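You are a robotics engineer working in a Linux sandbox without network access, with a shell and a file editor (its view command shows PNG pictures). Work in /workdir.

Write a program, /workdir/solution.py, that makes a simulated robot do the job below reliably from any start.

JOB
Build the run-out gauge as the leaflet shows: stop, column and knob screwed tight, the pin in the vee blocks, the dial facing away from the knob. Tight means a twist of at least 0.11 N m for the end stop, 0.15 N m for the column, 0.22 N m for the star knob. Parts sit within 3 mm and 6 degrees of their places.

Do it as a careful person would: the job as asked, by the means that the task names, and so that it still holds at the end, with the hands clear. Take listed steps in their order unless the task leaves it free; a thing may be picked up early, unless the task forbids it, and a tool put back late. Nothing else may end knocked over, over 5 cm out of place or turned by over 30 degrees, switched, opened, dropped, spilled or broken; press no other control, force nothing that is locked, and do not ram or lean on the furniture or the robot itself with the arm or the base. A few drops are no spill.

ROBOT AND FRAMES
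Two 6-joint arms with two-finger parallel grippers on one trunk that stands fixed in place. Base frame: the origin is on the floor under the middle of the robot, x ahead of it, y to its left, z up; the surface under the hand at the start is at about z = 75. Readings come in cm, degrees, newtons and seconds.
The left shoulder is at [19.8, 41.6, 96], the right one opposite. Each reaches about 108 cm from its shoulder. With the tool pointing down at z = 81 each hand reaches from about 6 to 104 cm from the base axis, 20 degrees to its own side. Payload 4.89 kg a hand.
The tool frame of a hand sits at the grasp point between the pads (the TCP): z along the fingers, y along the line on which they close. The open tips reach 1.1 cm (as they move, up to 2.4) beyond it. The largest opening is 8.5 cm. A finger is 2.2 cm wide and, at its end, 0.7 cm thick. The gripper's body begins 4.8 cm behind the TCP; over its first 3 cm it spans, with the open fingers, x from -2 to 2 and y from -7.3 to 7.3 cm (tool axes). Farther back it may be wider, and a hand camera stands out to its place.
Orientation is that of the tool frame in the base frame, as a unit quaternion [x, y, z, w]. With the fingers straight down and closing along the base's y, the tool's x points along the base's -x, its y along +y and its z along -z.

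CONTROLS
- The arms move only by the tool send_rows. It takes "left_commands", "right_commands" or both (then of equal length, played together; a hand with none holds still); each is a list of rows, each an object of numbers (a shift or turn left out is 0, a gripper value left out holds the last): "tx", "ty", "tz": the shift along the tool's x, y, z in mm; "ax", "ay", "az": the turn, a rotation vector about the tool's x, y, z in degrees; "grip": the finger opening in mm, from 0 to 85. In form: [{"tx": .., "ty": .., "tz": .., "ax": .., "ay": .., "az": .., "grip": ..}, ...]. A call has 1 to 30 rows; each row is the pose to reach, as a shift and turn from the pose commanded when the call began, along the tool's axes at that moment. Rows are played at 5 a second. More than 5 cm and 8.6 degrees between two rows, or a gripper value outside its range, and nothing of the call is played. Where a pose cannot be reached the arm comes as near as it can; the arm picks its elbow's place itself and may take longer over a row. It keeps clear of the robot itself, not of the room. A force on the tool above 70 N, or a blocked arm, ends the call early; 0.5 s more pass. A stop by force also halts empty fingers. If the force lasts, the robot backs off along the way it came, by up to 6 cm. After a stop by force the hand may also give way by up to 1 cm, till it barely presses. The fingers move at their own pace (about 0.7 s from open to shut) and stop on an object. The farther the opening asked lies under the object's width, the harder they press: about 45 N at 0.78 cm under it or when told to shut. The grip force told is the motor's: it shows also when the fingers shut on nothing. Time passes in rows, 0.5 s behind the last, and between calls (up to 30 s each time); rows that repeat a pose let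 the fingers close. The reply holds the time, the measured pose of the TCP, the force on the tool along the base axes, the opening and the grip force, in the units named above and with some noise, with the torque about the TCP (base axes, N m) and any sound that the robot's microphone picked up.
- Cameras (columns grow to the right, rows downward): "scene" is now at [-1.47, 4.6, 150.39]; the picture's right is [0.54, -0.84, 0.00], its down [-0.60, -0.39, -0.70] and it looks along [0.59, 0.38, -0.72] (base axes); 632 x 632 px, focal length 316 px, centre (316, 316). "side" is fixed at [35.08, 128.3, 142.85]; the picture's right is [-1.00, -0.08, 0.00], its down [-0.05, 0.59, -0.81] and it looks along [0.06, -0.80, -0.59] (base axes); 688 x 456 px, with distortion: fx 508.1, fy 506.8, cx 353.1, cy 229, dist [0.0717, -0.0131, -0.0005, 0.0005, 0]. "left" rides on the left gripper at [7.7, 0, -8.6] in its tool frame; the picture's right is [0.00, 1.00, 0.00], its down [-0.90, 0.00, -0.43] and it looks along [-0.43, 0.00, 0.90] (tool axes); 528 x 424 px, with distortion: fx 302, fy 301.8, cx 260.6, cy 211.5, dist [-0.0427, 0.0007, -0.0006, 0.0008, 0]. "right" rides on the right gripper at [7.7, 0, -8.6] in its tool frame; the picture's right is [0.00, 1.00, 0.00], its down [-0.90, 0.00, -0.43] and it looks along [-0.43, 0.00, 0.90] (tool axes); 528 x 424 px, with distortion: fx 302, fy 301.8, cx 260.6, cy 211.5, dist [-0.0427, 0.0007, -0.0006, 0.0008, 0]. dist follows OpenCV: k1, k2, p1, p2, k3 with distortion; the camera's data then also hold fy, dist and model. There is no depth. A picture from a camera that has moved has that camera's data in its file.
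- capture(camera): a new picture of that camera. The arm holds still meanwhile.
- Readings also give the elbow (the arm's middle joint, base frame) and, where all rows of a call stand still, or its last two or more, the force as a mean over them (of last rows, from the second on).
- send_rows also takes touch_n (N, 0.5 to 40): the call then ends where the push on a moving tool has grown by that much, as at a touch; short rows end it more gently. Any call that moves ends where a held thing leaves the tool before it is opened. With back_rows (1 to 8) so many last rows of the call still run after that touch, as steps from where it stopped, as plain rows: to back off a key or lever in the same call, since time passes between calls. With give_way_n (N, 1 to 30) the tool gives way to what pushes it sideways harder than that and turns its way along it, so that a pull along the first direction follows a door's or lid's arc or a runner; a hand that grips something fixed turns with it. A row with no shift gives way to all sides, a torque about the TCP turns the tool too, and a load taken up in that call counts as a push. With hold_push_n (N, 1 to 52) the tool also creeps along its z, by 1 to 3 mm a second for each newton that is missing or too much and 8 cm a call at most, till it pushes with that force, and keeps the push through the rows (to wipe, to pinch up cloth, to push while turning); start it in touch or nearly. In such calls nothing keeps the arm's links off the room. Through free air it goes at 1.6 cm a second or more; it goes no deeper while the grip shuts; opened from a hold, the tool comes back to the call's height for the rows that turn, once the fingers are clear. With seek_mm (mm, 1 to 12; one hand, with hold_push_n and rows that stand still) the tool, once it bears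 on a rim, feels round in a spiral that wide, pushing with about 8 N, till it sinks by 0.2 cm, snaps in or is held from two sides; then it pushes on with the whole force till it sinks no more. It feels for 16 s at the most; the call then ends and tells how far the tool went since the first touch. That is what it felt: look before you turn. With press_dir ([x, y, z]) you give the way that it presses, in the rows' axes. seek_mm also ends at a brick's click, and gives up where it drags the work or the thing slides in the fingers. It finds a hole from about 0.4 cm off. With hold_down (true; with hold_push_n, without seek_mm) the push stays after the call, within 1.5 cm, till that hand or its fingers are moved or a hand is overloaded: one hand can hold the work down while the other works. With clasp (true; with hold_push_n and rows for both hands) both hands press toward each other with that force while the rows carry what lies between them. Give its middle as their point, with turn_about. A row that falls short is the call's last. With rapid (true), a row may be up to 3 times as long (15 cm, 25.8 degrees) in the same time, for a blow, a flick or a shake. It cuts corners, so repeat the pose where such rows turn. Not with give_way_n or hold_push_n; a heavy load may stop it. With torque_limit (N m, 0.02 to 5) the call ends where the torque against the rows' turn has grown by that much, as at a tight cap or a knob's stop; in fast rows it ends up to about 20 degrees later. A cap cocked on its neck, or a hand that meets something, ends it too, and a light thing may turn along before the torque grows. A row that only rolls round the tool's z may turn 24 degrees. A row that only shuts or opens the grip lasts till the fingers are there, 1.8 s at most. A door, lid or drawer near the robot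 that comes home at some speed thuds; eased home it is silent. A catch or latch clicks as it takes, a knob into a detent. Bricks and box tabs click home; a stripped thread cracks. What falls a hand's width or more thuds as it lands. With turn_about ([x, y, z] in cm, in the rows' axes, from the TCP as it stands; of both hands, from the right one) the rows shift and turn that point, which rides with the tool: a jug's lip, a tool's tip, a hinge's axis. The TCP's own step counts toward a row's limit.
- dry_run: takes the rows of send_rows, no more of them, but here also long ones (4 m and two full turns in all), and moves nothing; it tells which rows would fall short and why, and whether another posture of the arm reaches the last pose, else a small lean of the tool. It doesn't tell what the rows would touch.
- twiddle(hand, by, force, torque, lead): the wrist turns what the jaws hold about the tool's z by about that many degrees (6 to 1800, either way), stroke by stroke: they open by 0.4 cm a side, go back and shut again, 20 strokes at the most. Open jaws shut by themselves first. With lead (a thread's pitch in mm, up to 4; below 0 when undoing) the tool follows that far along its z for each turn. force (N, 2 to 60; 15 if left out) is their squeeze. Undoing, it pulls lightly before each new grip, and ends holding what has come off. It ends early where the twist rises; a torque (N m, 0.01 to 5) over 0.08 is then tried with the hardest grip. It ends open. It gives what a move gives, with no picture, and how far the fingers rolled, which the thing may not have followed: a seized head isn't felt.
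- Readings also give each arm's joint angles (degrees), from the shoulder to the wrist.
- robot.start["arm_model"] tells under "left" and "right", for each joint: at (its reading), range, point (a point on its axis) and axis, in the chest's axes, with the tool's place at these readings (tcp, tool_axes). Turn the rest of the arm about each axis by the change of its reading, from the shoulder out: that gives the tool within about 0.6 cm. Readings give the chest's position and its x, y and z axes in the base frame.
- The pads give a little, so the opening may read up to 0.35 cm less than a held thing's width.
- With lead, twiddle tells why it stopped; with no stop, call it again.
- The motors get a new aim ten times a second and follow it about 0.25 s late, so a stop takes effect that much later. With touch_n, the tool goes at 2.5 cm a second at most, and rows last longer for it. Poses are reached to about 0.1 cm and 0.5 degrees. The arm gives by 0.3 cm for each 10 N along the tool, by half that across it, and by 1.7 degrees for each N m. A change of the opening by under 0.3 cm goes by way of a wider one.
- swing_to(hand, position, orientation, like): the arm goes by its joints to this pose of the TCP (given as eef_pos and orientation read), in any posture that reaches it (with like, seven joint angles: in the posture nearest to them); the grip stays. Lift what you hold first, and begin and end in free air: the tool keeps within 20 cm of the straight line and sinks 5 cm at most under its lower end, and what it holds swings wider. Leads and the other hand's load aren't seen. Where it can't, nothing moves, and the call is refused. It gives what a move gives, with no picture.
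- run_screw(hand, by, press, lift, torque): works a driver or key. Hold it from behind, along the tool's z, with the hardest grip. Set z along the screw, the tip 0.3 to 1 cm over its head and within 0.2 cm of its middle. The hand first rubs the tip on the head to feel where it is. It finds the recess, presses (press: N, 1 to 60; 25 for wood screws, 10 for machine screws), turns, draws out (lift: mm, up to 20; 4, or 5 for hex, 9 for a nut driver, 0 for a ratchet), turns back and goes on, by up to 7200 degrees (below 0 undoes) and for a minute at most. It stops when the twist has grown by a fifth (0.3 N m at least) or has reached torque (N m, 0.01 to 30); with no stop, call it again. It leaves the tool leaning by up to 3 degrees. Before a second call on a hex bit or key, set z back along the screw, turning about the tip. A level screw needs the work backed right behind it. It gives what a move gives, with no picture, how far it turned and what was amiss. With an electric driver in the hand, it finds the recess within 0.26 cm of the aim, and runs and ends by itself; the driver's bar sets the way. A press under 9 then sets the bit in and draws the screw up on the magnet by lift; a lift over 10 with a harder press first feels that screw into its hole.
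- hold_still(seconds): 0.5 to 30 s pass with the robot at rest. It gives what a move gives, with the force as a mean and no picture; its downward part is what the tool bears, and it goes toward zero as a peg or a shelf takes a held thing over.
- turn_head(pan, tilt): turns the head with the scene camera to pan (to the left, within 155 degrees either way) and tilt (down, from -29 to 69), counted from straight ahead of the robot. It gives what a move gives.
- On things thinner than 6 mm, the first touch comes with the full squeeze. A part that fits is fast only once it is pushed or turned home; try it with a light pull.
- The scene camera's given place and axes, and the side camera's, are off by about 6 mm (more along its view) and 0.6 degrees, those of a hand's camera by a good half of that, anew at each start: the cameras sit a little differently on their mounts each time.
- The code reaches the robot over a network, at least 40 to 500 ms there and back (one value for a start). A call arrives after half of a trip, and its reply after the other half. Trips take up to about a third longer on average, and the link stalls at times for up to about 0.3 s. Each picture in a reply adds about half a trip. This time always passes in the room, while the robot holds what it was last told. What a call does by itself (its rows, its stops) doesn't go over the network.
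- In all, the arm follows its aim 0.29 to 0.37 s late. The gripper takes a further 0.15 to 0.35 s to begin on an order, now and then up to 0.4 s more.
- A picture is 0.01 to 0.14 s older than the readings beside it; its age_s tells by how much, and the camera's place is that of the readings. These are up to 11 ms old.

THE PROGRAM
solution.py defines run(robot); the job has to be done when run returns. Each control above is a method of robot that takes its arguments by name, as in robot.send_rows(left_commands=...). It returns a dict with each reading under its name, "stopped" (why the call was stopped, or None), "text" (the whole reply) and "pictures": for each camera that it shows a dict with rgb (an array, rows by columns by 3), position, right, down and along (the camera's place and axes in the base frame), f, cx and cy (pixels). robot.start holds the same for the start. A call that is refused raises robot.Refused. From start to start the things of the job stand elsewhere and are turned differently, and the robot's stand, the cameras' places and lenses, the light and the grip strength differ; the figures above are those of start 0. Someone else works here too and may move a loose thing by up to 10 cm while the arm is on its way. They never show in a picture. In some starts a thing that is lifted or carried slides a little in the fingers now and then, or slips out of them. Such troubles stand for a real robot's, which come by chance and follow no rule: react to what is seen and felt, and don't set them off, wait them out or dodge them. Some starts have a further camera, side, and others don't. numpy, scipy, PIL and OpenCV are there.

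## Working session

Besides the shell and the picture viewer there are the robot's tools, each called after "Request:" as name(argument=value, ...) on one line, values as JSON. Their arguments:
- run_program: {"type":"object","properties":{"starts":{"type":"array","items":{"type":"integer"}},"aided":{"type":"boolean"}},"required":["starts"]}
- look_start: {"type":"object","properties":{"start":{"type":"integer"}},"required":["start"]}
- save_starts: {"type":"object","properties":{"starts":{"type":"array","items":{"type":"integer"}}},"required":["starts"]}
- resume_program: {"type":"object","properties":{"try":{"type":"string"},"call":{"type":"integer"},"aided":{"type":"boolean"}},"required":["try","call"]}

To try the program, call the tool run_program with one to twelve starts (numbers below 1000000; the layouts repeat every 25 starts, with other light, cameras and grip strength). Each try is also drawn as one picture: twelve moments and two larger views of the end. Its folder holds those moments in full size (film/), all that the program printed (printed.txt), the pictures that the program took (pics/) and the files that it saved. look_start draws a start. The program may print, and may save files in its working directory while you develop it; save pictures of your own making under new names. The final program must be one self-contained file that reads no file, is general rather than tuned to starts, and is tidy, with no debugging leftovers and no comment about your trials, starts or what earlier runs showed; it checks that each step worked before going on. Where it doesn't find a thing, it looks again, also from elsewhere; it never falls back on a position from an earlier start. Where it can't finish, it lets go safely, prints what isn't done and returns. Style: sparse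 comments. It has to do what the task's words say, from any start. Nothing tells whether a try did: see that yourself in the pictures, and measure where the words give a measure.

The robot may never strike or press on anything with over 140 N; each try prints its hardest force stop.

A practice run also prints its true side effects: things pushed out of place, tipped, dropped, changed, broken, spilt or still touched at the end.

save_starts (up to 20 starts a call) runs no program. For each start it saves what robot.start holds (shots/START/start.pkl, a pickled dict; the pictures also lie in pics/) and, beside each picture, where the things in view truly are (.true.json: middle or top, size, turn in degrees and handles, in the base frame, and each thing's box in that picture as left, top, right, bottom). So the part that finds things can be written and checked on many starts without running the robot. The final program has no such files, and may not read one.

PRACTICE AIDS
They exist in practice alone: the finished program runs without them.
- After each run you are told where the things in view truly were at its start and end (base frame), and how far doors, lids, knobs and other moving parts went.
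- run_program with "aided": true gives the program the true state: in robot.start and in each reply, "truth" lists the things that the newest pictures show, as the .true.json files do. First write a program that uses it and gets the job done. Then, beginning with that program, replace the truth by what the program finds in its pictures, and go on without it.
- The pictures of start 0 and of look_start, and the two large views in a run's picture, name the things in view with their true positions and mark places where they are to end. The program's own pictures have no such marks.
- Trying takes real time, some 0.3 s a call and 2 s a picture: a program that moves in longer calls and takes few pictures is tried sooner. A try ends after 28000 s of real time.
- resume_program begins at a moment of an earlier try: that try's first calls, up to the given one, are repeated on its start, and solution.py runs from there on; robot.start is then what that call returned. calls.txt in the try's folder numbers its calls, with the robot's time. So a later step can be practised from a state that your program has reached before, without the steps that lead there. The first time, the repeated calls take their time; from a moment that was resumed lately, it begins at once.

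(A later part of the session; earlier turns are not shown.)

```bash
cd /workdir && ls && wc -l src/*.py && cat src/p0*.py src/p1*.py
```

```text
build.py
dev
pics
plot_layouts.py
runs
shots
solution.py
src
start0
tools_truth.py
  185 src/p0_geometry.py
  187 src/p1_kinematics.py
  365 src/p2_vision.py
  153 src/p3_parts.py
   87 src/p4_hand.py
  112 src/p5_bench.py
  279 src/p6_finder.py
  539 src/p7_fitter.py
 1907 total
"""Builds the run-out gauge. Lengths are in cm, angles in degrees, poses are 4 x 4 matrices."""
from collections import namedtuple
from functools import lru_cache
from itertools import chain, product

import cv2
import numpy as np
from numpy.linalg import inv, norm
from scipy.spatial import ConvexHull, Delaunay, cKDTree
from scipy.spatial.transform import Rotation

X, Y, Z = np.eye(3)
TABLE = 75.0


class Trouble(Exception):
    """A step did not go as planned."""


class OutOfReach(Trouble):
    """A part cannot be taken as it lies."""


# ---------------------------------------------------------------- geometry

def rot(axis, angle=1.0):
    return cv2.Rodrigues(np.asarray(axis, float) * np.radians(angle))[0]


def rotvec(R):
    return Rotation.from_matrix(R).as_rotvec(degrees=True)


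def unit(v):
    return v / (norm(v, axis=-1, keepdims=True) + 1e-12)


def frame(p=(0, 0, 0), R=np.eye(3)):
    T = np.eye(4)
    T[:3, :3], T[:3, 3] = R, p
    return T


def spin(angle, axis=Z):
    return frame(R=rot(axis, angle))


def nudge(v):
    return frame(v[:3], rot(v[3:]))


def slide(x, y, yaw, z=0.0):
    return frame((x, y, z), rot(Z, yaw))


def apply(T, points):
    return np.asarray(points, float) @ T[:3, :3].T + T[:3, 3]


def shifted(T, shift):
    return frame(T[:3, 3] + shift, T[:3, :3])


def about(point, motion):
    """The motion taken about a point, along the axes that the point is given in."""
    return frame(point) @ motion @ frame(-np.asarray(point))


def blend(a, b, share):
    turn = rot(rotvec(a[:3, :3].T @ b[:3, :3]), share)
    return frame(a[:3, 3] + (b[:3, 3] - a[:3, 3]) * share, a[:3, :3] @ turn)


def raised(T, height):
    return shifted(T, height * Z)


def backed(T, length):
    return T @ frame(-length * Z)


def level_gap(p, q):
    return norm((p - q)[..., :2], axis=-1)


def distance(a, b):
    return norm(a[:3, 3] - b[:3, 3])


def angle_between(u, v):
    return np.degrees(np.arccos(np.clip(u @ v, -1, 1)))


def turn_between(a, b):
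    return np.degrees(np.arccos(np.clip(((a[:3, :3] * b[:3, :3]).sum() - 1) / 2, -1, 1)))


def wrap(angle, period=360):
    return (angle + period / 2) % period - period / 2


def heading(v):
    return np.degrees(np.arctan2(v[1], v[0]))


def aligning(u, v):
    """The least rotation that takes the direction u to v."""
    return rot(unit(np.cross(u, v)), angle_between(u, v))


def pointing_down(yaw, pitch=0.0):
    """Tool axes with the camera behind the fingers, which lean by pitch toward the heading yaw."""
    return rot(Z, yaw) @ rot(-Y, pitch) @ np.diag([-1.0, 1.0, -1.0])


def box(x0, x1, y0, y1, z0, z1):
    return np.array(list(product((x0, x1), (y0, y1), (z0, z1))), float)


def circle(r, z, x=0.0, y=0.0, n=24):
    a = np.arange(n) * 2 * np.pi / n
    return np.c_[x + r * np.cos(a), y + r * np.sin(a), np.full(n, z)]


def oblong(x, y, width, length, z):
    return np.array([(x + i * width / 2, y + j * length / 2, z) for i, j in ((-1, -1), (1, -1), (1, 1), (-1, 1))])


def cylinder(r, z0, z1, bevel=0.0, x=0.0, y=0.0, n=24):
    rings = [(r - bevel, z0), (r, z0 + bevel), (r, z1 - bevel), (r - bevel, z1)] if bevel else [(r, z0), (r, z1)]
    return np.vstack([circle(a, z, x, y, n) for a, z in rings])


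def disc(centre, radius, step):
    """Grid points within a circle, at the table's height."""
    ticks = np.arange(-(radius // step), radius // step + 1) * step
    grid = np.array(list(product(ticks, ticks, [0.0])))
    return grid[norm(grid, axis=1) <= radius] + [centre[0], centre[1], TABLE]


def ramp(value, low, high):
    return np.clip((value - low) / (high - low), 0, 1)


class Solid:
    """A union of convex pieces."""

    def __init__(self, pieces):
        self.pieces = pieces
        self.hulls = [ConvexHull(p) for p in pieces]
        planes = [np.unique(h.equations.round(5), axis=0) for h in self.hulls]
        self.first = np.cumsum([0] + [len(p) for p in planes[:-1]])
        self.planes = np.vstack(planes)
        self.corners = np.vstack(pieces)
        self.centre = (self.corners.min(0) + self.corners.max(0)) / 2
        self.radius = norm(self.corners - self.centre, axis=1).max()

    def gap_to(self, points, limit=4.0):
        """Distance to the nearest point, erring low; negative inside."""
        near = points[((points - self.centre) ** 2).sum(1) < (self.radius + limit) ** 2]
        if not len(near):
            return limit
        depth = self.planes[:, :3] @ near.T + self.planes[:, 3:]
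        return min(limit, min(part.max(0).min() for part in np.split(depth, self.first[1:])))

    def lowest(self, T):
        return apply(T, self.corners)[:, 2].min()

    def hides(self, points, eye, shrink=0.03):
        a = points @ self.planes[:, :3].T + self.planes[:, 3] + shrink
        b = self.planes[:, :3] @ eye + self.planes[:, 3] + shrink
        t = a / (a - b + 1e-12)
        enter = np.maximum.reduceat(np.where(a > 0, np.where(b > 0, 2, t), 0), self.first, axis=1)
        leave = np.minimum.reduceat(np.where((b > 0) & (a <= 0), t, 1), self.first, axis=1)
        return (enter < leave).any(1)

    def surface(self, pitch):
        points = []
        for hull in self.hulls:
            for a, b, c in hull.points[hull.simplices]:
                n = int(max(norm(b - a), norm(c - a), norm(c - b)) / pitch * 1.5) + 1
                u, v = np.triu_indices(n + 1)
                points.append(a + np.outer(u, b - a) / n + np.outer(v - u, c - a) / n)
        points = np.vstack(points)
        return points[np.unique(np.round(points / pitch), axis=0, return_index=True)[1]]


# ---------------------------------------------------------------- the robot's body

SIDES = ('left', 'right')
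MIRROR = {'left': np.diag([1.0, -1.0, 1.0, 1.0]), 'right': np.eye(4)}
ROOT = np.array([6.0, -42.0, 96.0])
UPPER, FORE, OFFSET, WRIST, HAND = 42.5, 39.2, 13.4, 10.0, 24.2
LIMITS = np.array([[-165, 165], [-90, 108], [14, 158], [-60, 268], [15, 165], [-168, 168]])
OPEN = 8.5
LENS = np.array([7.7, 0.0, -8.6])
LENS_PITCH = 25.5


def root_of(side):
    return apply(MIRROR[side], ROOT)


def joints(side, T):
    """Joint angles for a tool pose, or None where it is out of reach."""
    T = MIRROR[side] @ T @ MIRROR[side]
    x, t = T[:3, 0], T[:3, 2]
    wrist = T[:3, 3] - HAND * t - ROOT
    radius = np.hypot(*wrist[:2])
    if radius <= OFFSET + 1:
        return None
    pan = np.arctan2(wrist[1], wrist[0]) - np.arcsin(OFFSET / radius)
    u, v = np.array([np.cos(pan), np.sin(pan), 0]), np.array([-np.sin(pan), np.cos(pan), 0])
    w = unit(t @ u * Z - t[2] * u)
    out, up = (wrist - WRIST * w) @ u, (wrist - WRIST * w)[2]
    c = (out * out + up * up - UPPER ** 2 - FORE ** 2) / (2 * UPPER * FORE)
    if abs(c) > 1:
        return None
    elbow = np.arccos(c)
    lift = np.arctan2(out, up) - np.arctan2(FORE * np.sin(elbow), UPPER + FORE * c)
    q = np.degrees([pan, lift, elbow, lift + elbow - np.arctan2(-w[2], w @ u), np.arccos(np.clip(t @ v, -1, 1)),
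                    np.arctan2(T[:3, 1] @ w, -x @ w)])
    return q


def in_range(q):
    return q is not None and bool(((q > LIMITS[:, 0]) & (q < LIMITS[:, 1])).all())


def strain(side, T):
    """How awkward a pose is for an arm; infinite where it is out of reach."""
    q = joints(side, T)
    if not in_range(q):
        return np.inf
    slack = np.minimum(q - LIMITS[:, 0], LIMITS[:, 1] - q)
    return 3 * (ramp(slack, 22, 0) ** 2).sum() + abs(q[5]) / 150 + (angle_between(T[:3, 2], -Z) / 25) ** 2


def posture(side, q):
    """The tool's pose and the points that the arm runs through, from the shoulder to the gripper."""
    pan, lift, elbow, bend, swing, roll = np.radians(q)
    u, v = np.array([np.cos(pan), np.sin(pan), 0]), np.array([-np.sin(pan), np.cos(pan), 0])
    dip = lift + elbow - bend
    w = np.cos(dip) * u - np.sin(dip) * Z
    t = (-np.sin(dip) * u - np.cos(dip) * Z) * np.sin(swing) + v * np.cos(swing)
    x = -w * np.cos(roll) - np.cross(t, w) * np.sin(roll)
    links = ROOT + np.cumsum([OFFSET * v, UPPER * (np.sin(lift) * u + np.cos(lift) * Z), -OFFSET * v,
                              FORE * (np.sin(lift + elbow) * u + np.cos(lift + elbow) * Z),
                              OFFSET * v, WRIST * w, (HAND - 14) * t], axis=0)
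    T = frame(links[-1] + 14 * t, np.c_[x, np.cross(t, x), t])
    return MIRROR[side] @ T @ MIRROR[side], apply(MIRROR[side], links)


def tip_reach(gap):
    """How far the fingertips stand beyond the TCP at this opening."""
    return 2.42 - 5.715 * (1 - np.sqrt(1 - ((gap - 1.15) / 11.43) ** 2))


def finger_pieces(gap):
    e, g, pieces = tip_reach(gap), gap / 2, []
    for s in (1, -1):
        pieces.append(np.r_[box(-1.1, 1.1, s * g, s * (g + .7), e - 3.8, e),
                            box(-.9, .9, s * g, s * (g + 1.35), e - 3.8, e - .6)])
        pieces.append(np.r_[box(-1.4, 1.4, s * g, s * (g + 1.4), e - 3.8, e - 3.7),
                            box(-1.7, 1.7, s * (g - .1), s * (g + 3.3), e - 5, e - 4.3),
                            box(-2, 2, s * .6, s * (6.4 + .23 * g), -9.5, -6.9 - .3 * g)])
    return pieces


@lru_cache(None)
def gripper_at(gap):
    body = [box(-2, 2, -3, 3, -9, -4.8), cylinder(4.3, -16, -8, n=8),
            box(2, 10.4, -1.8, 1.8, -12.4, -8), box(-6, -2, -2.1, 2.1, -12.8, -8.2)]
    return Solid(finger_pieces(gap) + body)


def gripper(gap):
    return gripper_at(round(float(gap), 1))


TRUNK = Solid([box(-11, 17.5, -55.5, 55.5, 76, 80.3), cylinder(5, 80, 156, x=-7, n=8)]
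              + [cylinder(8, 80, 104, x=6, y=y, n=12) for y in (42, -42)]).surface(2.0)


def segment_gap(points, a, b):
    share = np.clip((points - a) @ (b - a) / ((b - a) @ (b - a)), 0, 1)
    return np.sqrt(((points - a - np.outer(share, b - a)) ** 2).sum(1).min())


def clearance(side, T, gap, cloud, load=None):
    """Room round the arm and its load at a tool pose; -9 where that pose cannot be taken."""
    q = joints(side, T)
    if not in_range(q):
        return -9.0
    hand, links, to_tool = gripper(gap), posture(side, q)[1], inv(T)
    if hand.lowest(T) < TABLE + .05 or links[:, 2].min() < TABLE + 8:
        return -9.0
    room = hand.gap_to(apply(to_tool, np.r_[cloud, TRUNK]))
    upper_arm = links[0] + np.outer(np.linspace(-.1, .8, 12), links[1] - links[0])
    room = min(room, hand.gap_to(apply(to_tool, upper_arm), 12) - 6.5)
    tall = cloud[cloud[:, 2] > links[2:, 2].min() - 11]
    if len(tall):
        room = min(room, min(segment_gap(tall, a, b) for a, b in zip(links[2:], links[3:])) - 7)
    if load:
        shape, grasp = load
        room = min(room, shape.gap_to(apply(inv(T @ grasp), cloud)), shape.lowest(T @ grasp) - TABLE)
    return room


def straight(a, b, step, turn=8.0):
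    n = int(max(1, np.ceil(distance(a, b) / step), np.ceil(turn_between(a, b) / turn)))
    return [blend(a, b, k / n) for k in range(1, n + 1)]


def paced(path, step, turn):
    """The path as rows of even length, without its first pose."""
    effort = np.cumsum([0] + [max(distance(a, b) / step, turn_between(a, b) / turn, 1e-6)
                              for a, b in zip(path, path[1:])])
    marks = np.linspace(0, effort[-1], int(np.ceil(effort[-1])) + 1)[1:]
    places = np.interp(marks, effort, np.arange(len(path))).clip(0, len(path) - 1.000001)
    return [blend(path[int(p)], path[int(p) + 1], p % 1) for p in places]


def leg(side, start, goal, room, margin):
    """Stretches from start to goal that keep as low as the things below allow, or None."""
    qa, qb = joints(side, start), joints(side, goal)
    if qa is None or not in_range(qb):
        return None
    n = int(max(2, (abs(qb - qa) / [1.4, 1.4, 2.5, 4, 4, 7]).max()))
    path = [posture(side, q)[0] for q in np.linspace(qa, qb, n + 1)]
    run = np.cumsum([0] + [distance(a, b) + turn_between(a, b) / 8 for a, b in zip(path, path[1:])])
    ends = room(start), room(goal)
    needs = np.minimum(margin, np.minimum(max(ends[0], 0) + run / 2, ends[1] + (run[-1] - run) / 2)) - .05
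    heights = np.linspace(start[2, 3], goal[2, 3], n + 1)
    for k in range(1, n):
        while room(raised(path[k], heights[k] - path[k][2, 3])) < needs[k]:
            heights[k] += 1.5
            if heights[k] > TABLE + 48:
                return None
    heights = (heights[None] - abs(run[None] - run[:, None]) * .8).max(1)
    path = [raised(T, z - T[2, 3]) for T, z in zip(path, heights)]
    up, down = [start] + straight(start, path[0], 1.5), [path[-1]] + straight(path[-1], goal, 1.5)
    checks = [(T, needs[0]) for T in up[2:]] + list(zip(path[1:], needs[1:])) + [(T, needs[-1]) for T in down]
    if any(room(T) < need - .4 for T, need in checks):
        return None
    return [part for part in (up, path, down) if part is path or distance(part[0], part[-1]) > .05]


def route(side, start, goal, room, margin=2.0):
    """Stretches that lead from start to goal, if need be backing out and swinging round nearer the shoulder."""
    def drawn_in(T):
        out = unit((T[:3, 3] - root_of(side)) * [1, 1, 0])
        return frame(root_of(side) + 48 * out + 15 * Z, pointing_down(heading(out)))

    def way_out(T, length):
        way = [T] + straight(T, backed(T, length), 1.5)
        return way if length == 0 or all(room(P) > min(room(T), margin) - .4 for P in way[1:]) else None

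    for detour, back_start, back_goal in product((False, True), (0, 7, 15), (0, 7, 15)):
        out, into = way_out(start, back_start), way_out(goal, back_goal)
        if out is None or into is None:
            continue
        stops = [out[-1]] + ([drawn_in(start), drawn_in(goal)] if detour else []) + [into[-1]]
        way = [out] if back_start else []
        for a, b in zip(stops, stops[1:]):
            stretches = leg(side, a, b, room, margin)
            if stretches is None:
                break
            way += stretches
        else:
            return way + ([into[::-1]] if back_goal else [])
    return None
```

```bash
cd /workdir && cat src/p2*.py src/p3*.py
```

```text
# ---------------------------------------------------------------- seeing

BINS = 8


class Shape(Solid):
    """A solid with the edges that a camera can see: outlines, creases and marks (loop, normal of its face)."""

    def __init__(self, pieces, marks=(), pitch=.2, painted=None):
        super().__init__(pieces)
        edges = [(a, b, n, n, True) for loop, n in marks for a, b in zip(loop, np.roll(loop, -1, 0))]
        marked = len(edges)
        for hull in self.hulls:
            normals = hull.equations[:, :3]
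            for i, (triangle, neighbours) in enumerate(zip(hull.simplices, hull.neighbors)):
                for k, j in enumerate(neighbours):
                    bend = normals[i] @ normals[j]
                    if j > i and bend < .9999:
                        edges.append((*hull.points[np.delete(triangle, k)], normals[i], normals[j], bend < .55))
        rows = []
        for k, (a, b, n1, n2, sharp) in enumerate(edges):
            length = norm(b - a)
            n = max(1, round(length / pitch))
            rows += [np.r_[a + (b - a) * (i + .5) / n, (b - a) / length, n1, n2, sharp, k < marked, length / n / pitch]
                     for i in range(n)]
        rows = np.array(rows)
        self.points, self.tangents, self.face1, self.face2 = np.split(rows[:, :12], 4, 1)
        self.sharp, self.marked = rows[:, 12] > 0, rows[:, 13] > 0
        self.weights = np.minimum(rows[:, 14], 1.5) * np.where(self.marked, 1.5, 1)
        self.cloud = self.surface(.4 if self.radius < 8 else .6 if self.radius < 15 else 1.2)
        inner = np.vstack([p.mean(0) + .65 * (Solid([p]).surface(self.radius / 6) - p.mean(0)) for p in painted or pieces])
        self.inner = inner[np.random.default_rng(0).permutation(len(inner))[:24]]
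        self.seen_from = {}

    def edges(self, eye):
        sight = eye - self.points
        front1, front2 = (self.face1 * sight).sum(1) > 0, (self.face2 * sight).sum(1) > 0
        i = np.flatnonzero((front1 ^ front2) | (self.sharp & front1))
        return i[~self.hides(self.points[i], eye)]

    def shares(self, i, eye):
        """The weights of edge samples, the less the more they are foreshortened."""
        return self.weights[i] * norm(np.cross(self.tangents[i], unit(eye - self.points[i])), axis=1)

    def sketch(self, eye, count=64):
        """An even sample of the edges and points just outside the outline, kept for like lines of sight."""
        key = tuple(np.round(unit(eye - self.centre) * 9))
        if key not in self.seen_from:
            i = self.edges(eye)
            total = np.cumsum(self.shares(i, eye))
            i = i[np.searchsorted(total, (np.arange(count) + .5) / count * total[-1])]
            sight, out = unit(self.points[i] - eye), self.face1[i] + self.face2[i]
            beside = self.points[i] + .6 * unit(out - sight * (out * sight).sum(1, keepdims=True))
            self.seen_from[key] = i, beside[~self.hides(beside + 30 * sight, eye, -.2)][::2]
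        return self.seen_from[key]


def printed(brightness, window=np.ones((15, 15))):
    paper, ink = cv2.dilate(brightness, window), cv2.erode(brightness, window)
    return ramp(paper, -.1, .15) * ramp(paper - ink, .15, .35)


TINTS = {
    'table': lambda r, g, b: ramp(np.hypot(r - g, b - g), .09, .05) * ramp(g, -1.1, -.8),
    'green': lambda r, g, b: (.6 + .4 * ramp(g - b, .02, .05)) * ramp(g - r, -.05, -.01),
    'print': lambda r, g, b: printed(g) * ramp(g, -.4, 0),
    'wood': lambda r, g, b: ramp(r - b, .25, .5) * ramp(r - g, .1, .2),
    'yellow': lambda r, g, b: ramp(g - b - 1.2 * (r - g), .1, .3) * ramp(r - g, 0, .1),
    'blue': lambda r, g, b: ramp(b - r, .2, .6),
    'red': lambda r, g, b: ramp(r - g, .4, .8),
    'black': lambda r, g, b: ramp(np.maximum(r, b), -.15, -.55),
    'steel': lambda r, g, b: ramp(abs(r - b), .6, .4) * ramp(g, -1.3, -.9),
}


class View:
    """A picture freed of lens distortion. Colours are taken relative to the table's."""

    def __init__(self, picture, tool=None, gap=None, mount=np.eye(4), links=()):
        self.tool = tool
        self.K = np.array([[picture['f'], 0, picture['cx'] - .5],
                           [0, picture.get('fy', picture['f']), picture['cy'] - .5], [0, 0, 1]])
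        self.height, self.width = picture['rgb'].shape[:2]
        maps = cv2.initUndistortRectifyMap(self.K, np.array(picture.get('dist', np.zeros(5)), float), None, self.K,
                                           (self.width, self.height), cv2.CV_32FC1)
        rgb = cv2.remap(picture['rgb'].astype(np.float32), *maps, cv2.INTER_CUBIC, borderMode=cv2.BORDER_REPLICATE)
        self.rgb = cv2.GaussianBlur(rgb, (0, 0), .7).clip(0, 255)
        self.given = frame(picture['position'], np.c_[picture['right'], picture['down'], picture['along']])
        self.remount(mount)
        self.free = np.zeros((self.height, self.width), np.uint8)
        self.free[3:-3, 3:-3] = 1
        if tool is not None:
            self.free[-14:] = 0
            for piece in finger_pieces(gap):
                piece[:, 2] = np.maximum(piece[:, 2], -8)
                outline = cv2.convexHull(self.project(apply(tool, piece)).clip(-900, 1500).astype(np.int32))
                cv2.fillConvexPoly(self.free, outline, 0)
                cv2.polylines(self.free, [outline], True, 0, 16 if (mount == np.eye(4)).all() else 3)
        for point in links:
            depth = (point - self.eye) @ self.pose[:3, 2]
            if depth > .6 * norm(point - self.eye):
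                centre = self.project(point).clip(-3000, 3000).astype(int).tolist()
                cv2.circle(self.free, centre, int(8 * self.K[0, 0] * norm(point - self.eye) / depth ** 2), 0, -1)
        self.table = np.median(self.rgb[self.free > 0], axis=0)
        self.cache = {}

    def remount(self, mount):
        self.pose = self.given @ mount
        self.eye, self.matrix = self.pose[:3, 3], self.pose[:3, :3] @ self.K.T

    def project(self, points):
        h = (points - self.eye) @ self.matrix
        return h[..., :2] / np.maximum(h[..., 2:], .5)

    def pixel(self, uv):
        u, v = (uv + .5).astype(np.int32).T
        return (v.clip(0, self.height - 1) * self.width + u.clip(0, self.width - 1)).T

    def scale(self, point):
        return self.K[0, 0] / max((point - self.eye) @ self.pose[:3, 2], 5)

    def depths(self, things):
        """For each pixel, how far one can see past the fingers and these things."""
        depth = np.where(self.free > 0, np.float32(1e3), np.float32(-1e3))
        for thing in things:
            eye, rays = apply(inv(thing.pose), self.eye), inv(self.matrix) @ thing.pose[:3, :3]
            if (apply(thing.pose, thing.shape.centre) - self.eye) @ self.pose[:3, 2] < -thing.shape.radius:
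                continue
            for piece, planes in zip(thing.shape.pieces, np.split(thing.shape.planes, thing.shape.first[1:])):
                h = (apply(thing.pose, piece) - self.eye) @ self.matrix
                uv = h[:, :2] / h[:, 2:] if h[:, 2].min() > 1 else np.array([[0, 0], [self.width, self.height]])
                u0, v0 = np.clip(uv.min(0), 0, [self.width, self.height]).astype(int)
                u1, v1 = np.clip(uv.max(0) + 2, 0, [self.width, self.height]).astype(int)
                u, v = np.arange(u0, u1, dtype=np.float32), np.arange(v0, v1, dtype=np.float32)[:, None]
                enter, leave = np.zeros((v1 - v0, u1 - u0), np.float32), np.float32(1e3)
                for (a, b, c), outside in zip((planes[:, :3] @ rays.T).tolist(), (planes[:, :3] @ eye + planes[:, 3]).tolist()):
                    closing = -(a * u + b * v + c)
                    t = outside / np.maximum(closing, 1e-6) if outside > 0 else outside / np.minimum(closing, -1e-6)
                    enter, leave = (np.maximum(enter, t), leave) if outside > 0 else (enter, np.minimum(leave, t))
                window = depth[v0:v1, u0:u1]
                np.minimum(window, np.where(enter < leave, enter, 1e3), out=window)
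        return depth.ravel()

    def shows(self, points, depths):
        return (points - self.eye) @ self.pose[:3, 2] < depths[self.pixel(self.project(points))] + .15

    def balance(self, spots, things=()):
        """Takes the table's colour from these spots on it."""
        points = spots[self.shows(spots, self.depths(things))]
        if len(points) > 20:
            self.table = np.median(self.rgb.reshape(-1, 3)[self.pixel(self.project(points))], axis=0)
            self.cache = {}

    def tint(self, name):
        """For each pixel, how well it suits a colour, in percent."""
        if name not in self.cache:
            logs = np.log((cv2.GaussianBlur(self.rgb, (0, 0), .8) + 6) / (self.table + 6))
            self.cache[name] = (100 * TINTS[name](*cv2.split(logs))).astype(np.int8).ravel()
        return self.cache[name]

    def response(self, spread):
        """For each edge direction and pixel, how surely such an edge lies within the spread, in percent."""
        spread = min((0, 1, 2, 3, 5, 8), key=lambda s: abs(s - spread))
        if spread not in self.cache:
            rgb = self.rgb / np.float32(self.table.mean())
            gx, gy = cv2.Sobel(rgb, -1, 1, 0, scale=1 / 8), cv2.Sobel(rgb, -1, 0, 1, scale=1 / 8)
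            xx, xy, yy = [(a * b).mean(2) for a, b in ((gx, gx), (gx, gy), (gy, gy))]
            size = np.sqrt(xx + yy)
            crest = ramp(size / (cv2.dilate(size, np.ones((3, 3))) + 1e-6), .6, .9) * ramp(size, .008, .05)
            normal = np.arctan2(2 * xy, xx - yy) / 2
            maps = []
            for k in range(BINS):
                edge = crest * ramp(abs(np.cos(normal - k * np.pi / BINS)), .8, .97)
                near = cv2.dilate(edge, cv2.getStructuringElement(cv2.MORPH_ELLIPSE, (2 * spread + 1,) * 2))
                near = cv2.GaussianBlur(near, (0, 0), .5 + .3 * spread)
                maps.append((100 * near - 60 * cv2.blur(near, (21 + 6 * spread,) * 2)).round().astype(np.int8).ravel())
            self.cache[spread] = np.array(maps)
        return self.cache[spread]

    def trace(self, shape, T, i):
        """Pixels and normals of edge samples."""
        points = apply(T, shape.points[i])
        uv = self.project(points)
        along = unit(self.project(points + .02 * shape.tangents[i] @ T[:3, :3].T) - uv)
        return uv, np.c_[-along[:, 1], along[:, 0]]

    def outline(self, shape, T, depths):
        i = shape.edges(apply(inv(T), self.eye))
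        i = i[self.shows(apply(T, shape.points[i]), depths)]
        return (i, *self.trace(shape, T, i))

    def snap(self, uv, normals, reach):
        """Offset and strength of the likeliest edge along each normal."""
        d = np.arange(-reach - 1, reach + 1.01, .5)
        q = (uv[:, None] + normals[:, None] * d[:, None]).astype(np.float32)
        profile = cv2.remap(self.rgb, q[..., 0], q[..., 1], cv2.INTER_LINEAR)
        slope = norm(profile[:, 2:] - profile[:, :-2], axis=2)
        d, middle, rows = d[2:-2], slope[:, 1:-1], np.arange(len(uv))
        peak = (middle >= slope[:, :-2]) & (middle >= slope[:, 2:])
        j = (peak * np.sqrt(middle) * np.exp(-.85 * (d / reach) ** 2)).argmax(1)
        a, b, c = slope[rows, j], slope[rows, j + 1], slope[rows, j + 2]
        return d[j] + (.25 * (a - c) / np.minimum(a - 2 * b + c, -1e-3)).clip(-.5, .5), peak[rows, j] * ramp(b, 2, 16)

    def roughness(self, T, radius, z):
        """How much the brightness changes along a cylinder about this height, on the side that faces the camera."""
        facing = heading(apply(inv(T), self.eye))
        rim = np.array([rot(Z, facing + a) @ X for a in range(-60, 61, 8)]) * radius
        uv = self.project(apply(T, rim[:, None] + np.outer(z + np.arange(-.35, .36, .07), Z))).astype(np.float32)
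        if not self.free.ravel()[self.pixel(uv)].all():
            return np.nan
        shade = np.log(cv2.remap(self.rgb, uv[..., 0], uv[..., 1], cv2.INTER_LINEAR).mean(2) + 25)
        return ((shade[:, 4:] - 2 * shade[:, 2:-2] + shade[:, :-4]) ** 2).mean()

    def match(self, shape, tint, T, shifts, slack, depths):
        """For each shift of the pose: the share of its edges in view, and how well edges, colour and ground agree."""
        i, beside = shape.sketch(apply(inv(T), self.eye))
        normals = self.trace(shape, T, i)[1]
        bins = np.round(np.arctan2(normals[:, 1], normals[:, 0]) / np.pi * BINS).astype(int) % BINS
        h = ((apply(T, np.r_[shape.points[i], shape.inner, beside]) - self.eye) @ self.matrix).astype(np.float32)
        h = h + (shifts @ self.matrix).astype(np.float32)[:, None]
        pixel = self.pixel(h[..., :2] / np.maximum(h[..., 2:], .5))
        n, m = len(i), len(i) + len(shape.inner)
        seen, ground = h[:, :m, 2] < depths[pixel[:, :m]] + .15, (depths[pixel[:, m:]] > 500) & (T[2, 3] < TABLE + 5)
        edges = self.response(slack * self.scale(T[:3, 3]))[bins, pixel[:, :n]] * seen[:, :n] * np.float32(.01)
        mean = edges.sum(1) / (seen[:, :n].sum(1) + 1)
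        facing = np.cos((bins[:, None] - np.arange(BINS)) * np.pi / BINS) ** 6
        weakest = ((edges @ facing + mean[:, None]) / (seen[:, :n] @ facing + 1)).min(1)
        colour = (self.tint(tint)[pixel[:, n:m]] * seen[:, n:]).sum(1) / 100 / (seen[:, n:].sum(1) + .5)
        bare = ((self.tint('table')[pixel[:, m:]] * ground).sum(1) / 100 + 3) / (ground.sum(1) + 3)
        share = seen[:, :n].mean(1)
        return share, ((mean + weakest) / 2).clip(0) * ramp(colour, -.1, .6) * ramp(bare, -.1, .75) * ramp(share, -1.5, .9)


def rate(sights, shape, tint, T, shifts=np.zeros((1, 3)), slack=.05, least_seen=.45):
    """How well a shape at this pose, and at its shifts, explains the views; sights are (view, depths)."""
    total, weight = np.zeros(len(shifts)), np.zeros(len(shifts))
    centre = apply(T, shape.centre)
    for view, depths in sights:
        uv, scale = view.project(centre), view.scale(centre)
        if (abs(uv - view.K[:2, 2]) < view.K[:2, 2] + (shape.radius + 3) * scale).all():
            share, score = view.match(shape, tint, T, shifts, slack, depths)
            share = share ** 2 * min(1, scale * shape.radius / 16)
            total, weight = total + share * score, weight + share
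    return total / np.maximum(weight, least_seen)


def exposure(sights, shape, T):
    """The largest share of a shape's edges that one of the views would show."""
    return max((view.match(shape, 'table', T, np.zeros((1, 3)), .05, depths)[0][0] for view, depths in sights), default=0)


def promising(sights, shape, tint, rest, spots):
    """The spots over which the views show the right colour, with edges all round."""
    middle = spots + apply(rest, shape.centre) * Z
    votes, shown = np.zeros(len(spots)), np.zeros(len(spots))
    for view, depths in sights:
        seen = view.shows(middle, depths)
        if seen.any():
            size = int(np.clip(view.scale(middle[seen].mean(0)) * min(shape.radius, 3), 3, 41))
            likely = cv2.blur(ramp(view.tint(tint), 40, 70).reshape(view.height, -1).astype(np.float32), (size, size))
            if shape.radius < 8:
                for edges in view.response(1).reshape(BINS // 2, 2, view.height, -1) > 40:
                    likely *= cv2.dilate(edges.any(0).astype(np.uint8), np.ones((2 * size + 3,) * 2))
            votes += seen * ramp(likely.ravel()[view.pixel(view.project(middle))], .1, .3)
            shown += seen
    return spots[votes > .6 * shown]


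def scan(sights, shape, tint, rests, spots, step, keep):
    """The best few poses among these rest poses, centred over these spots."""
    tiles, found = np.unique(spots[:, :2] // max(5, step * 12), axis=0, return_inverse=True)[1].ravel(), []
    for k in np.unique(tiles):
        tile = spots[tiles == k]
        centre = tile.mean(0)
        clearest = sorted(sights, key=lambda s: -s[0].shows(tile + Z, s[1]).mean() * s[0].scale(centre))[:3]
        for rest in rests:
            T = shifted(rest, centre - apply(rest, shape.centre) * [1, 1, 0])
            scores = rate(clearest if shape.radius < 8 else sights, shape, tint, T, tile - centre, step * .6)
            found.append((scores.max(), shifted(T, tile[scores.argmax()] - centre)))
    best = []
    for score, T in sorted(found, key=lambda f: -f[0]):
        if score > .05 and len(best) < keep and all(distance(T, B) > 3 * step or turn_between(T, B) > 40 for B in best):
            best.append(T)
    return best


def fit(scene, sigma, reaches=(6, 4, 3, 2, 2)):
    """Least-squares match of edges. scene(x) lists (view, depths, shape, pose); sigma bounds each unknown."""
    sigma = np.array(sigma, float)
    x = np.zeros(len(sigma))
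    for reach in reaches:
        samples = []
        for k, (view, depths, shape, T) in enumerate(scene(x)):
            i, uv, normals = view.outline(shape, T, depths)
            if len(i):
                offset, strength = view.snap(uv, normals, reach)
                samples.append((k, i, uv + normals * offset[:, None], normals, strength * shape.shares(i, apply(inv(T), view.eye))))
        if not samples:
            break

        def misfit(x):
            items = scene(x)
            return np.concatenate([((items[k][0].project(apply(items[k][3], items[k][2].points[i])) - edge) * normals).sum(1)
                                   for k, i, edge, normals, _ in samples])

        strength, start = np.concatenate([s[4] for s in samples]), misfit(x)
        J = np.array([(misfit(x + e * 1e-3) - start) / 1e-3 for e in np.eye(len(x))]).T
        change = 0 * x
        for k in range(6):
            w = strength / (1 + ((start + J @ change) / max(.5, reach * .6 ** (k + 1))) ** 2)
            change = np.linalg.solve(J.T @ (J * w[:, None]) + np.diag(sigma ** -2), -J.T @ (w * start) - x / sigma ** 2)
        x = x + change
    return x


def refine(sights, shape, T, reaches=(4, 3, 2, 2), sigma=(1, 1, 10)):
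    """The pose shifted and turned on its support, to suit the views."""
    centre = apply(T, shape.centre)

    def moved(x):
        return about(centre, slide(*x)) @ T

    return moved(fit(lambda x: [(view, depths, shape, moved(x)) for view, depths in sights], sigma, reaches))


def sharpen(sights, shape, tint, T, step, swing):
    """The best of a fine grid of poses round this one, refined."""
    centre, shifts = apply(T, shape.centre), disc((0, 0), step, step / 4.01) * [1, 1, 0]
    poses = [about(centre, spin(a)) @ T for a in np.linspace(-swing, swing, 7 if swing else 1)]
    scores = np.array([rate(sights, shape, tint, P, shifts, step / 6) for P in poses])
    k, j = np.unravel_index(scores.argmax(), scores.shape)
    return refine(sights, shape, shifted(poses[k], shifts[j]), (3, 2, 2))


def search(sights, shape, tint, rests, spots, step, keep=6):
    """Likely poses as (score, pose)."""
    swing = .8 * turn_between(*rests[:2]) if len(rests) > 1 else 0
    poses = [sharpen(sights, shape, tint, T, step, swing) for T in scan(sights, shape, tint, rests, spots, step, keep)]
    return [(rate(sights, shape, tint, T)[0], T) for T in poses]


def table_edge(sights, origin, outward, distances):
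    """The nearest long straight edge at the table's height, as (normal, offset), or None."""
    lines = []
    for turn in range(-12, 13):
        normal = rot(Z, turn) @ outward
        along = np.cross(Z, normal)
        points = origin + distances[:, None, None] * normal + np.arange(-33, 34, 1.5)[:, None] * along
        total, count = 0, 12
        for view, depths in sights:
            uv = view.project(points)
            du, dv = np.moveaxis(view.project(points + .1 * along) - uv, -1, 0)
            bins = np.round(np.arctan2(du, -dv) / np.pi * BINS).astype(int) % BINS
            seen = view.shows(points, depths)
            total = total + (view.response(2)[bins, view.pixel(uv)] * seen).sum(1) / 100
            count = count + seen.sum(1)
        lines += [(score, d, normal) for score, d in zip(total / count, distances)]
    best = max(line[0] for line in lines)
    if best < .2:
        return None
    nearest = min(d for score, d, _ in lines if score > .7 * best)
    _, d, normal = max((line for line in lines if line[1] < nearest + 1), key=lambda line: line[0])
    return normal, origin @ normal + d


# ---------------------------------------------------------------- the things on the table

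DECK = 2.5


def lying_cylinder(r, y0, y1, z, bevel=0.0):
    return cylinder(r, y0, y1, bevel)[:, [0, 2, 1]] + z * Z


def bores(height, *holes):
    return [(circle(r, z, 0, y), n) for r, y in holes for z, n in ((height, Z), (0, -Z))]


def ring(outer, inner, height):
    return Shape([cylinder(outer, 0, height)], bores(height, (inner, 0)))


def vee_block():
    half = np.array([(x, y, z) for x in (-.5, .5) for y, z in ((0, 0), (1.8, 0), (1.8, 4.2), (.8, 4.2), (0, 3.4))])
    return Shape([half, half * [1, -1, 1], box(-.5, .5, -1.7, 1.7, 0, 3.4)])


def star_knob():
    lobes = np.r_[cylinder(.5, 1.5, 2.7, .1, 0, 1.35, 12), cylinder(.5, 1.5, 2.7, .1, 0, -1.35, 12),
                  box(-1.05, 1.05, -.01, .01, 1.55, 2.65)]
    return Shape([lobes @ rot(Z, a) for a in (0, 60, 120)] + [cylinder(.85, 0, 1.6)], [(circle(.45, 0), -Z)])


def base_plate():
    rims = [oblong(0, 0, 14.4 + .6 * np.cos(a), 16.4 + .6 * np.cos(a), z + way * .3 * np.sin(a))
            for a in np.radians([0, 30, 60, 90]) for z, way in ((DECK - .3, 1), (.6, -1))]
    marks = circle(.71, DECK, 0, 6), oblong(1.7, -4.8, 1.26, 3.86, DECK), oblong(-1.7, -4.8, 1.26, 3.86, DECK)
    shape = Shape([np.vstack(rims)], [(loop, Z) for loop in marks], pitch=.15)
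    crisp = (shape.points[:, 2] > 2) & ~(abs(shape.points[:, :2]) > [6.9, 7.9]).all(1)
    shape.weights *= np.where(shape.marked, 1, np.where(crisp, .7, .05))
    return shape


def dial_indicator():
    stem = [lying_cylinder(r, y0, y1, .8) for r, y0, y1 in ((.6, -2.4, -2), (.42, -4.7, -2), (.2, -6.2, -4.6), (.3, 2, 2.9))]
    body = cylinder(2.05, 0, 1.25)
    shape = Shape([body, cylinder(2.2, 1.2, 1.6)] + stem, [(circle(2.03, 1.63), Z)], painted=[body])
    shape.weights *= np.where(norm(shape.points[:, :2], axis=1) > 2.25, 1.5, np.where(shape.marked, .8, .4))
    shape.centre, shape.radius = .8 * Z, 6.3
    return shape


def leaflet_stand():
    board = np.array([(x, y + t, z) for x in (-21, 21) for y, z in ((-9.65, 0), (3.85, 26.5)) for t in (0, .4)])
    return Shape([board, box(-21, 21, -9.4, 9.65, 0, .3)], pitch=.8)


BASE = base_plate()
HOLDER = Shape([box(-8.5, 8.5, -2.8, 2.8, 0, 4.6), box(-1.3, -.1, -2.2, 2.2, 4.5, 5.2)],
               [(circle(.72, 4.6, -5.5), Z), (circle(.5, 4.6, 5), Z)], pitch=.3)
LEAFLET = leaflet_stand()
STOP = Shape([cylinder(1, 0, 4.2, .1)], [(circle(.35, 0), -Z), (circle(.96, 4.17), Z)])
COLUMN = Shape([cylinder(1.386, 0, 3.15, n=6) @ rot(Z, 30), cylinder(.6, 3, 6.6, .08, n=16), cylinder(.38, 6.5, 8.3, .08, n=12)],
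               [(circle(.61, 3.15), Z), (circle(.33, 8.3), Z)])
ROD = Shape([cylinder(.6, 0, 8.5, .1, n=20)], [(circle(.55, 8.47), Z)], painted=[cylinder(.6, 8.3, 8.5)])
VEE = vee_block()
PIN = Shape([cylinder(.6, -2.4, 2.4, .05)])
THICK, THIN, WASHER = ring(1.24, .7, 1.4), ring(1.24, .7, 1.0), ring(1.28, .48, .4)
ARM = Shape([box(-1.5, 1.5, -7, 7, 0, 1.2)], bores(1.2, (.7, 5.4), (.66, 1.1), (.76, -5.4)))
KNOB = star_knob()
BUSH = Shape([cylinder(1.1, 1.2, 2), cylinder(.69, 0, 1.3, .08, n=20)], bores(2, (.52, 0)))
DIAL = dial_indicator()

Thread = namedtuple('Thread', 'lead start needed aim')
Notch = namedtuple('Notch', 'height faint', defaults=[0])
SURE, LIKELY, SEEN = .42, .22, .15


class Grip(namedtuple('Grip', 'point axes width depth cost', defaults=[0])):
    """The fingers close on the point along one of the axes, with their tips up to depth beyond it."""

    @property
    def opening(self):
        return self.width + 1.4


class Thing:
    """downs are the sides that it can rest on; it looks alike when turned by period about its z (0: round).

    A plain cylinder's ends are told apart by a notch at a height along it. least is the lowest score to trust.
    """

    def __init__(self, name, shape, tint, period=360, downs=(-Z,), notch=None, least=SEEN):
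        self.name, self.shape, self.tint = name, shape, tint
        self.period, self.notch, self.least = period, notch, least
        turns = [spin(180, X) if down[2] > 0 else frame(R=aligning(down, -Z)) for down in downs]
        self.rests = [raised(T, -shape.lowest(T)) if T[2, 2] < .9 else T for T in turns]
        self.pose = self.last_seen = None

    def headings(self, rest):
        """A pose in each heading that looks different."""
        period = self.period if abs(rest[2, 2]) > .9 else 360
        return [spin(a) @ rest for a in np.arange(0, period or 1, np.clip(40 / self.shape.radius, 7, 20))]


class Part(Thing):
    """seat is its pose on the base, entry how far over that it can first touch, and turns are as good as none.

    mate is the part and the hole that take it, home its pose in the parts holder, and foot a grip to turn it over by.
    """

    def __init__(self, name, shape, tint, seat, entry, grips, turns, thread=None, mate=None, home=None, foot=None, **looks):
        super().__init__(name, shape, tint, **looks)
        self.seat, self.entry, self.grips, self.turns = seat, entry, grips, turns
        self.thread, self.mate, self.home, self.foot = thread, mate, home, foot
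        self.fitted, self.dead_ends = False, []


def kit():
    """The parts in the leaflet's order."""
    def grip(z, width, depth, axes=circle(1, 0), cost=0, y=0):
        return Grip(np.array([0, y, z]), np.array(axes), width, depth, cost)

    def at(x, y, z):
        return frame((x, y, z))

    spins, still = [spin(a) for a in range(0, 360, 15)], [np.eye(4)]
    flat, tall, any_side = dict(period=0), dict(period=0, downs=(-Z, -X)), (-Z, -X, Z)
    stop = Part('end stop', STOP, 'yellow', at(-3.45, -4.8, DECK), 1.1, [grip(3.1, 2, .9)], spins,
                Thread(1.0, .4, .11, .18), foot=grip(1.1, 2, .9), period=0, downs=any_side, notch=Notch(1.3))
    column = Part('column', COLUMN, 'steel', at(0, 1.7, DECK), 1.2,
                  [grip(2.5, 2.4, .9, circle(1, 0, n=6)), grip(5.2, 1.2, .6, cost=4)], spins,
                  Thread(1.25, .5, .15, .4), period=60, downs=(-Z, -X))
    rod = Part('guide rod', ROD, 'steel', at(0, 6, 1.3), 1.2, [grip(7.4, 1.2, .9), grip(1.1, 1.2, .9, cost=1)],
               spins + [about(ROD.centre, spin(180, X)) @ S for S in spins], home=at(-5.5, 0, .4), **tall)
    vees = [Part('vee block', VEE, 'black', at(x, -4.8, 1.3), 1.2,
                 [grip(3.4, 3.6, .9, (Y, -Y)), grip(2.9, 1, .7, (X, -X), 2)], spins[::12], period=180, downs=(-Z, -X))
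            for x in (-1.7, 1.7)]
    pin = Part('setting pin', PIN, 'steel', frame((.1, -4.8, 5.55), aligning(-X, -Z)), .6, [grip(0, 1.2, .35, (Y, -Y))],
               spins, period=0, downs=(-X,), notch=Notch(-1.45))
    thick = Part('thick spacer', THICK, 'blue', at(0, 1.7, 5.6), 5.2, [grip(.7, 2.48, .5)], spins, **tall)
    thin = Part('thin spacer', THIN, 'red', at(0, 1.7, 7), 3.8, [grip(.5, 2.48, .35)], spins, **tall)
    arm = Part('gauge arm', ARM, 'yellow', at(0, .6, 8), 2.8,
               [grip(.6, 3, .42, (X, -X), abs(y) * .6, y) for y in (0, -3, 3, -5.5, 5.5)], still, least=SURE)
    washer = Part('washer', WASHER, 'steel', at(0, 1.7, 9.2), 1.6, [grip(.25, 2.56, .25)], spins,
                  home=at(-.7, 0, 5.2), **flat)
    knob = Part('star knob', KNOB, 'black', at(0, 1.7, 9.6), 1.2, [grip(2.1, 3.65, .9)], spins,
                Thread(1.25, .75, .22, .35), foot=grip(.6, 1.7, .7), period=60, downs=any_side)
    bush = Part('stem bush', BUSH, 'yellow', at(0, -4.8, 8), 1.2, [grip(1.65, 2.2, .38)], spins,
                mate=(arm, -5.4 * Y), foot=grip(.5, 1.38, .55), period=0, downs=any_side)
    askew = [axis for axis in circle(1, 0) if .1 < abs(axis[1]) < .8]
    dial = Part('dial indicator', DIAL, 'steel', frame((0, -4, 12.4), rot(X, 90)), 3.8,
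                [grip(.8, 4.4, .65, (X, -X)), grip(.8, 4.4, .65, askew, 6), grip(.8, 1.6, .9, (Z, -Z), y=1)],
                [about(DIAL.centre, spin(a, Y)) for a in range(0, 360, 15)], mate=(bush, 0 * Y), downs=(-Z, Z),
                notch=Notch(1.2, .03), least=LIKELY)
    return [stop, column, rod, *vees, pin, thick, thin, arm, washer, knob, bush, dial]
```

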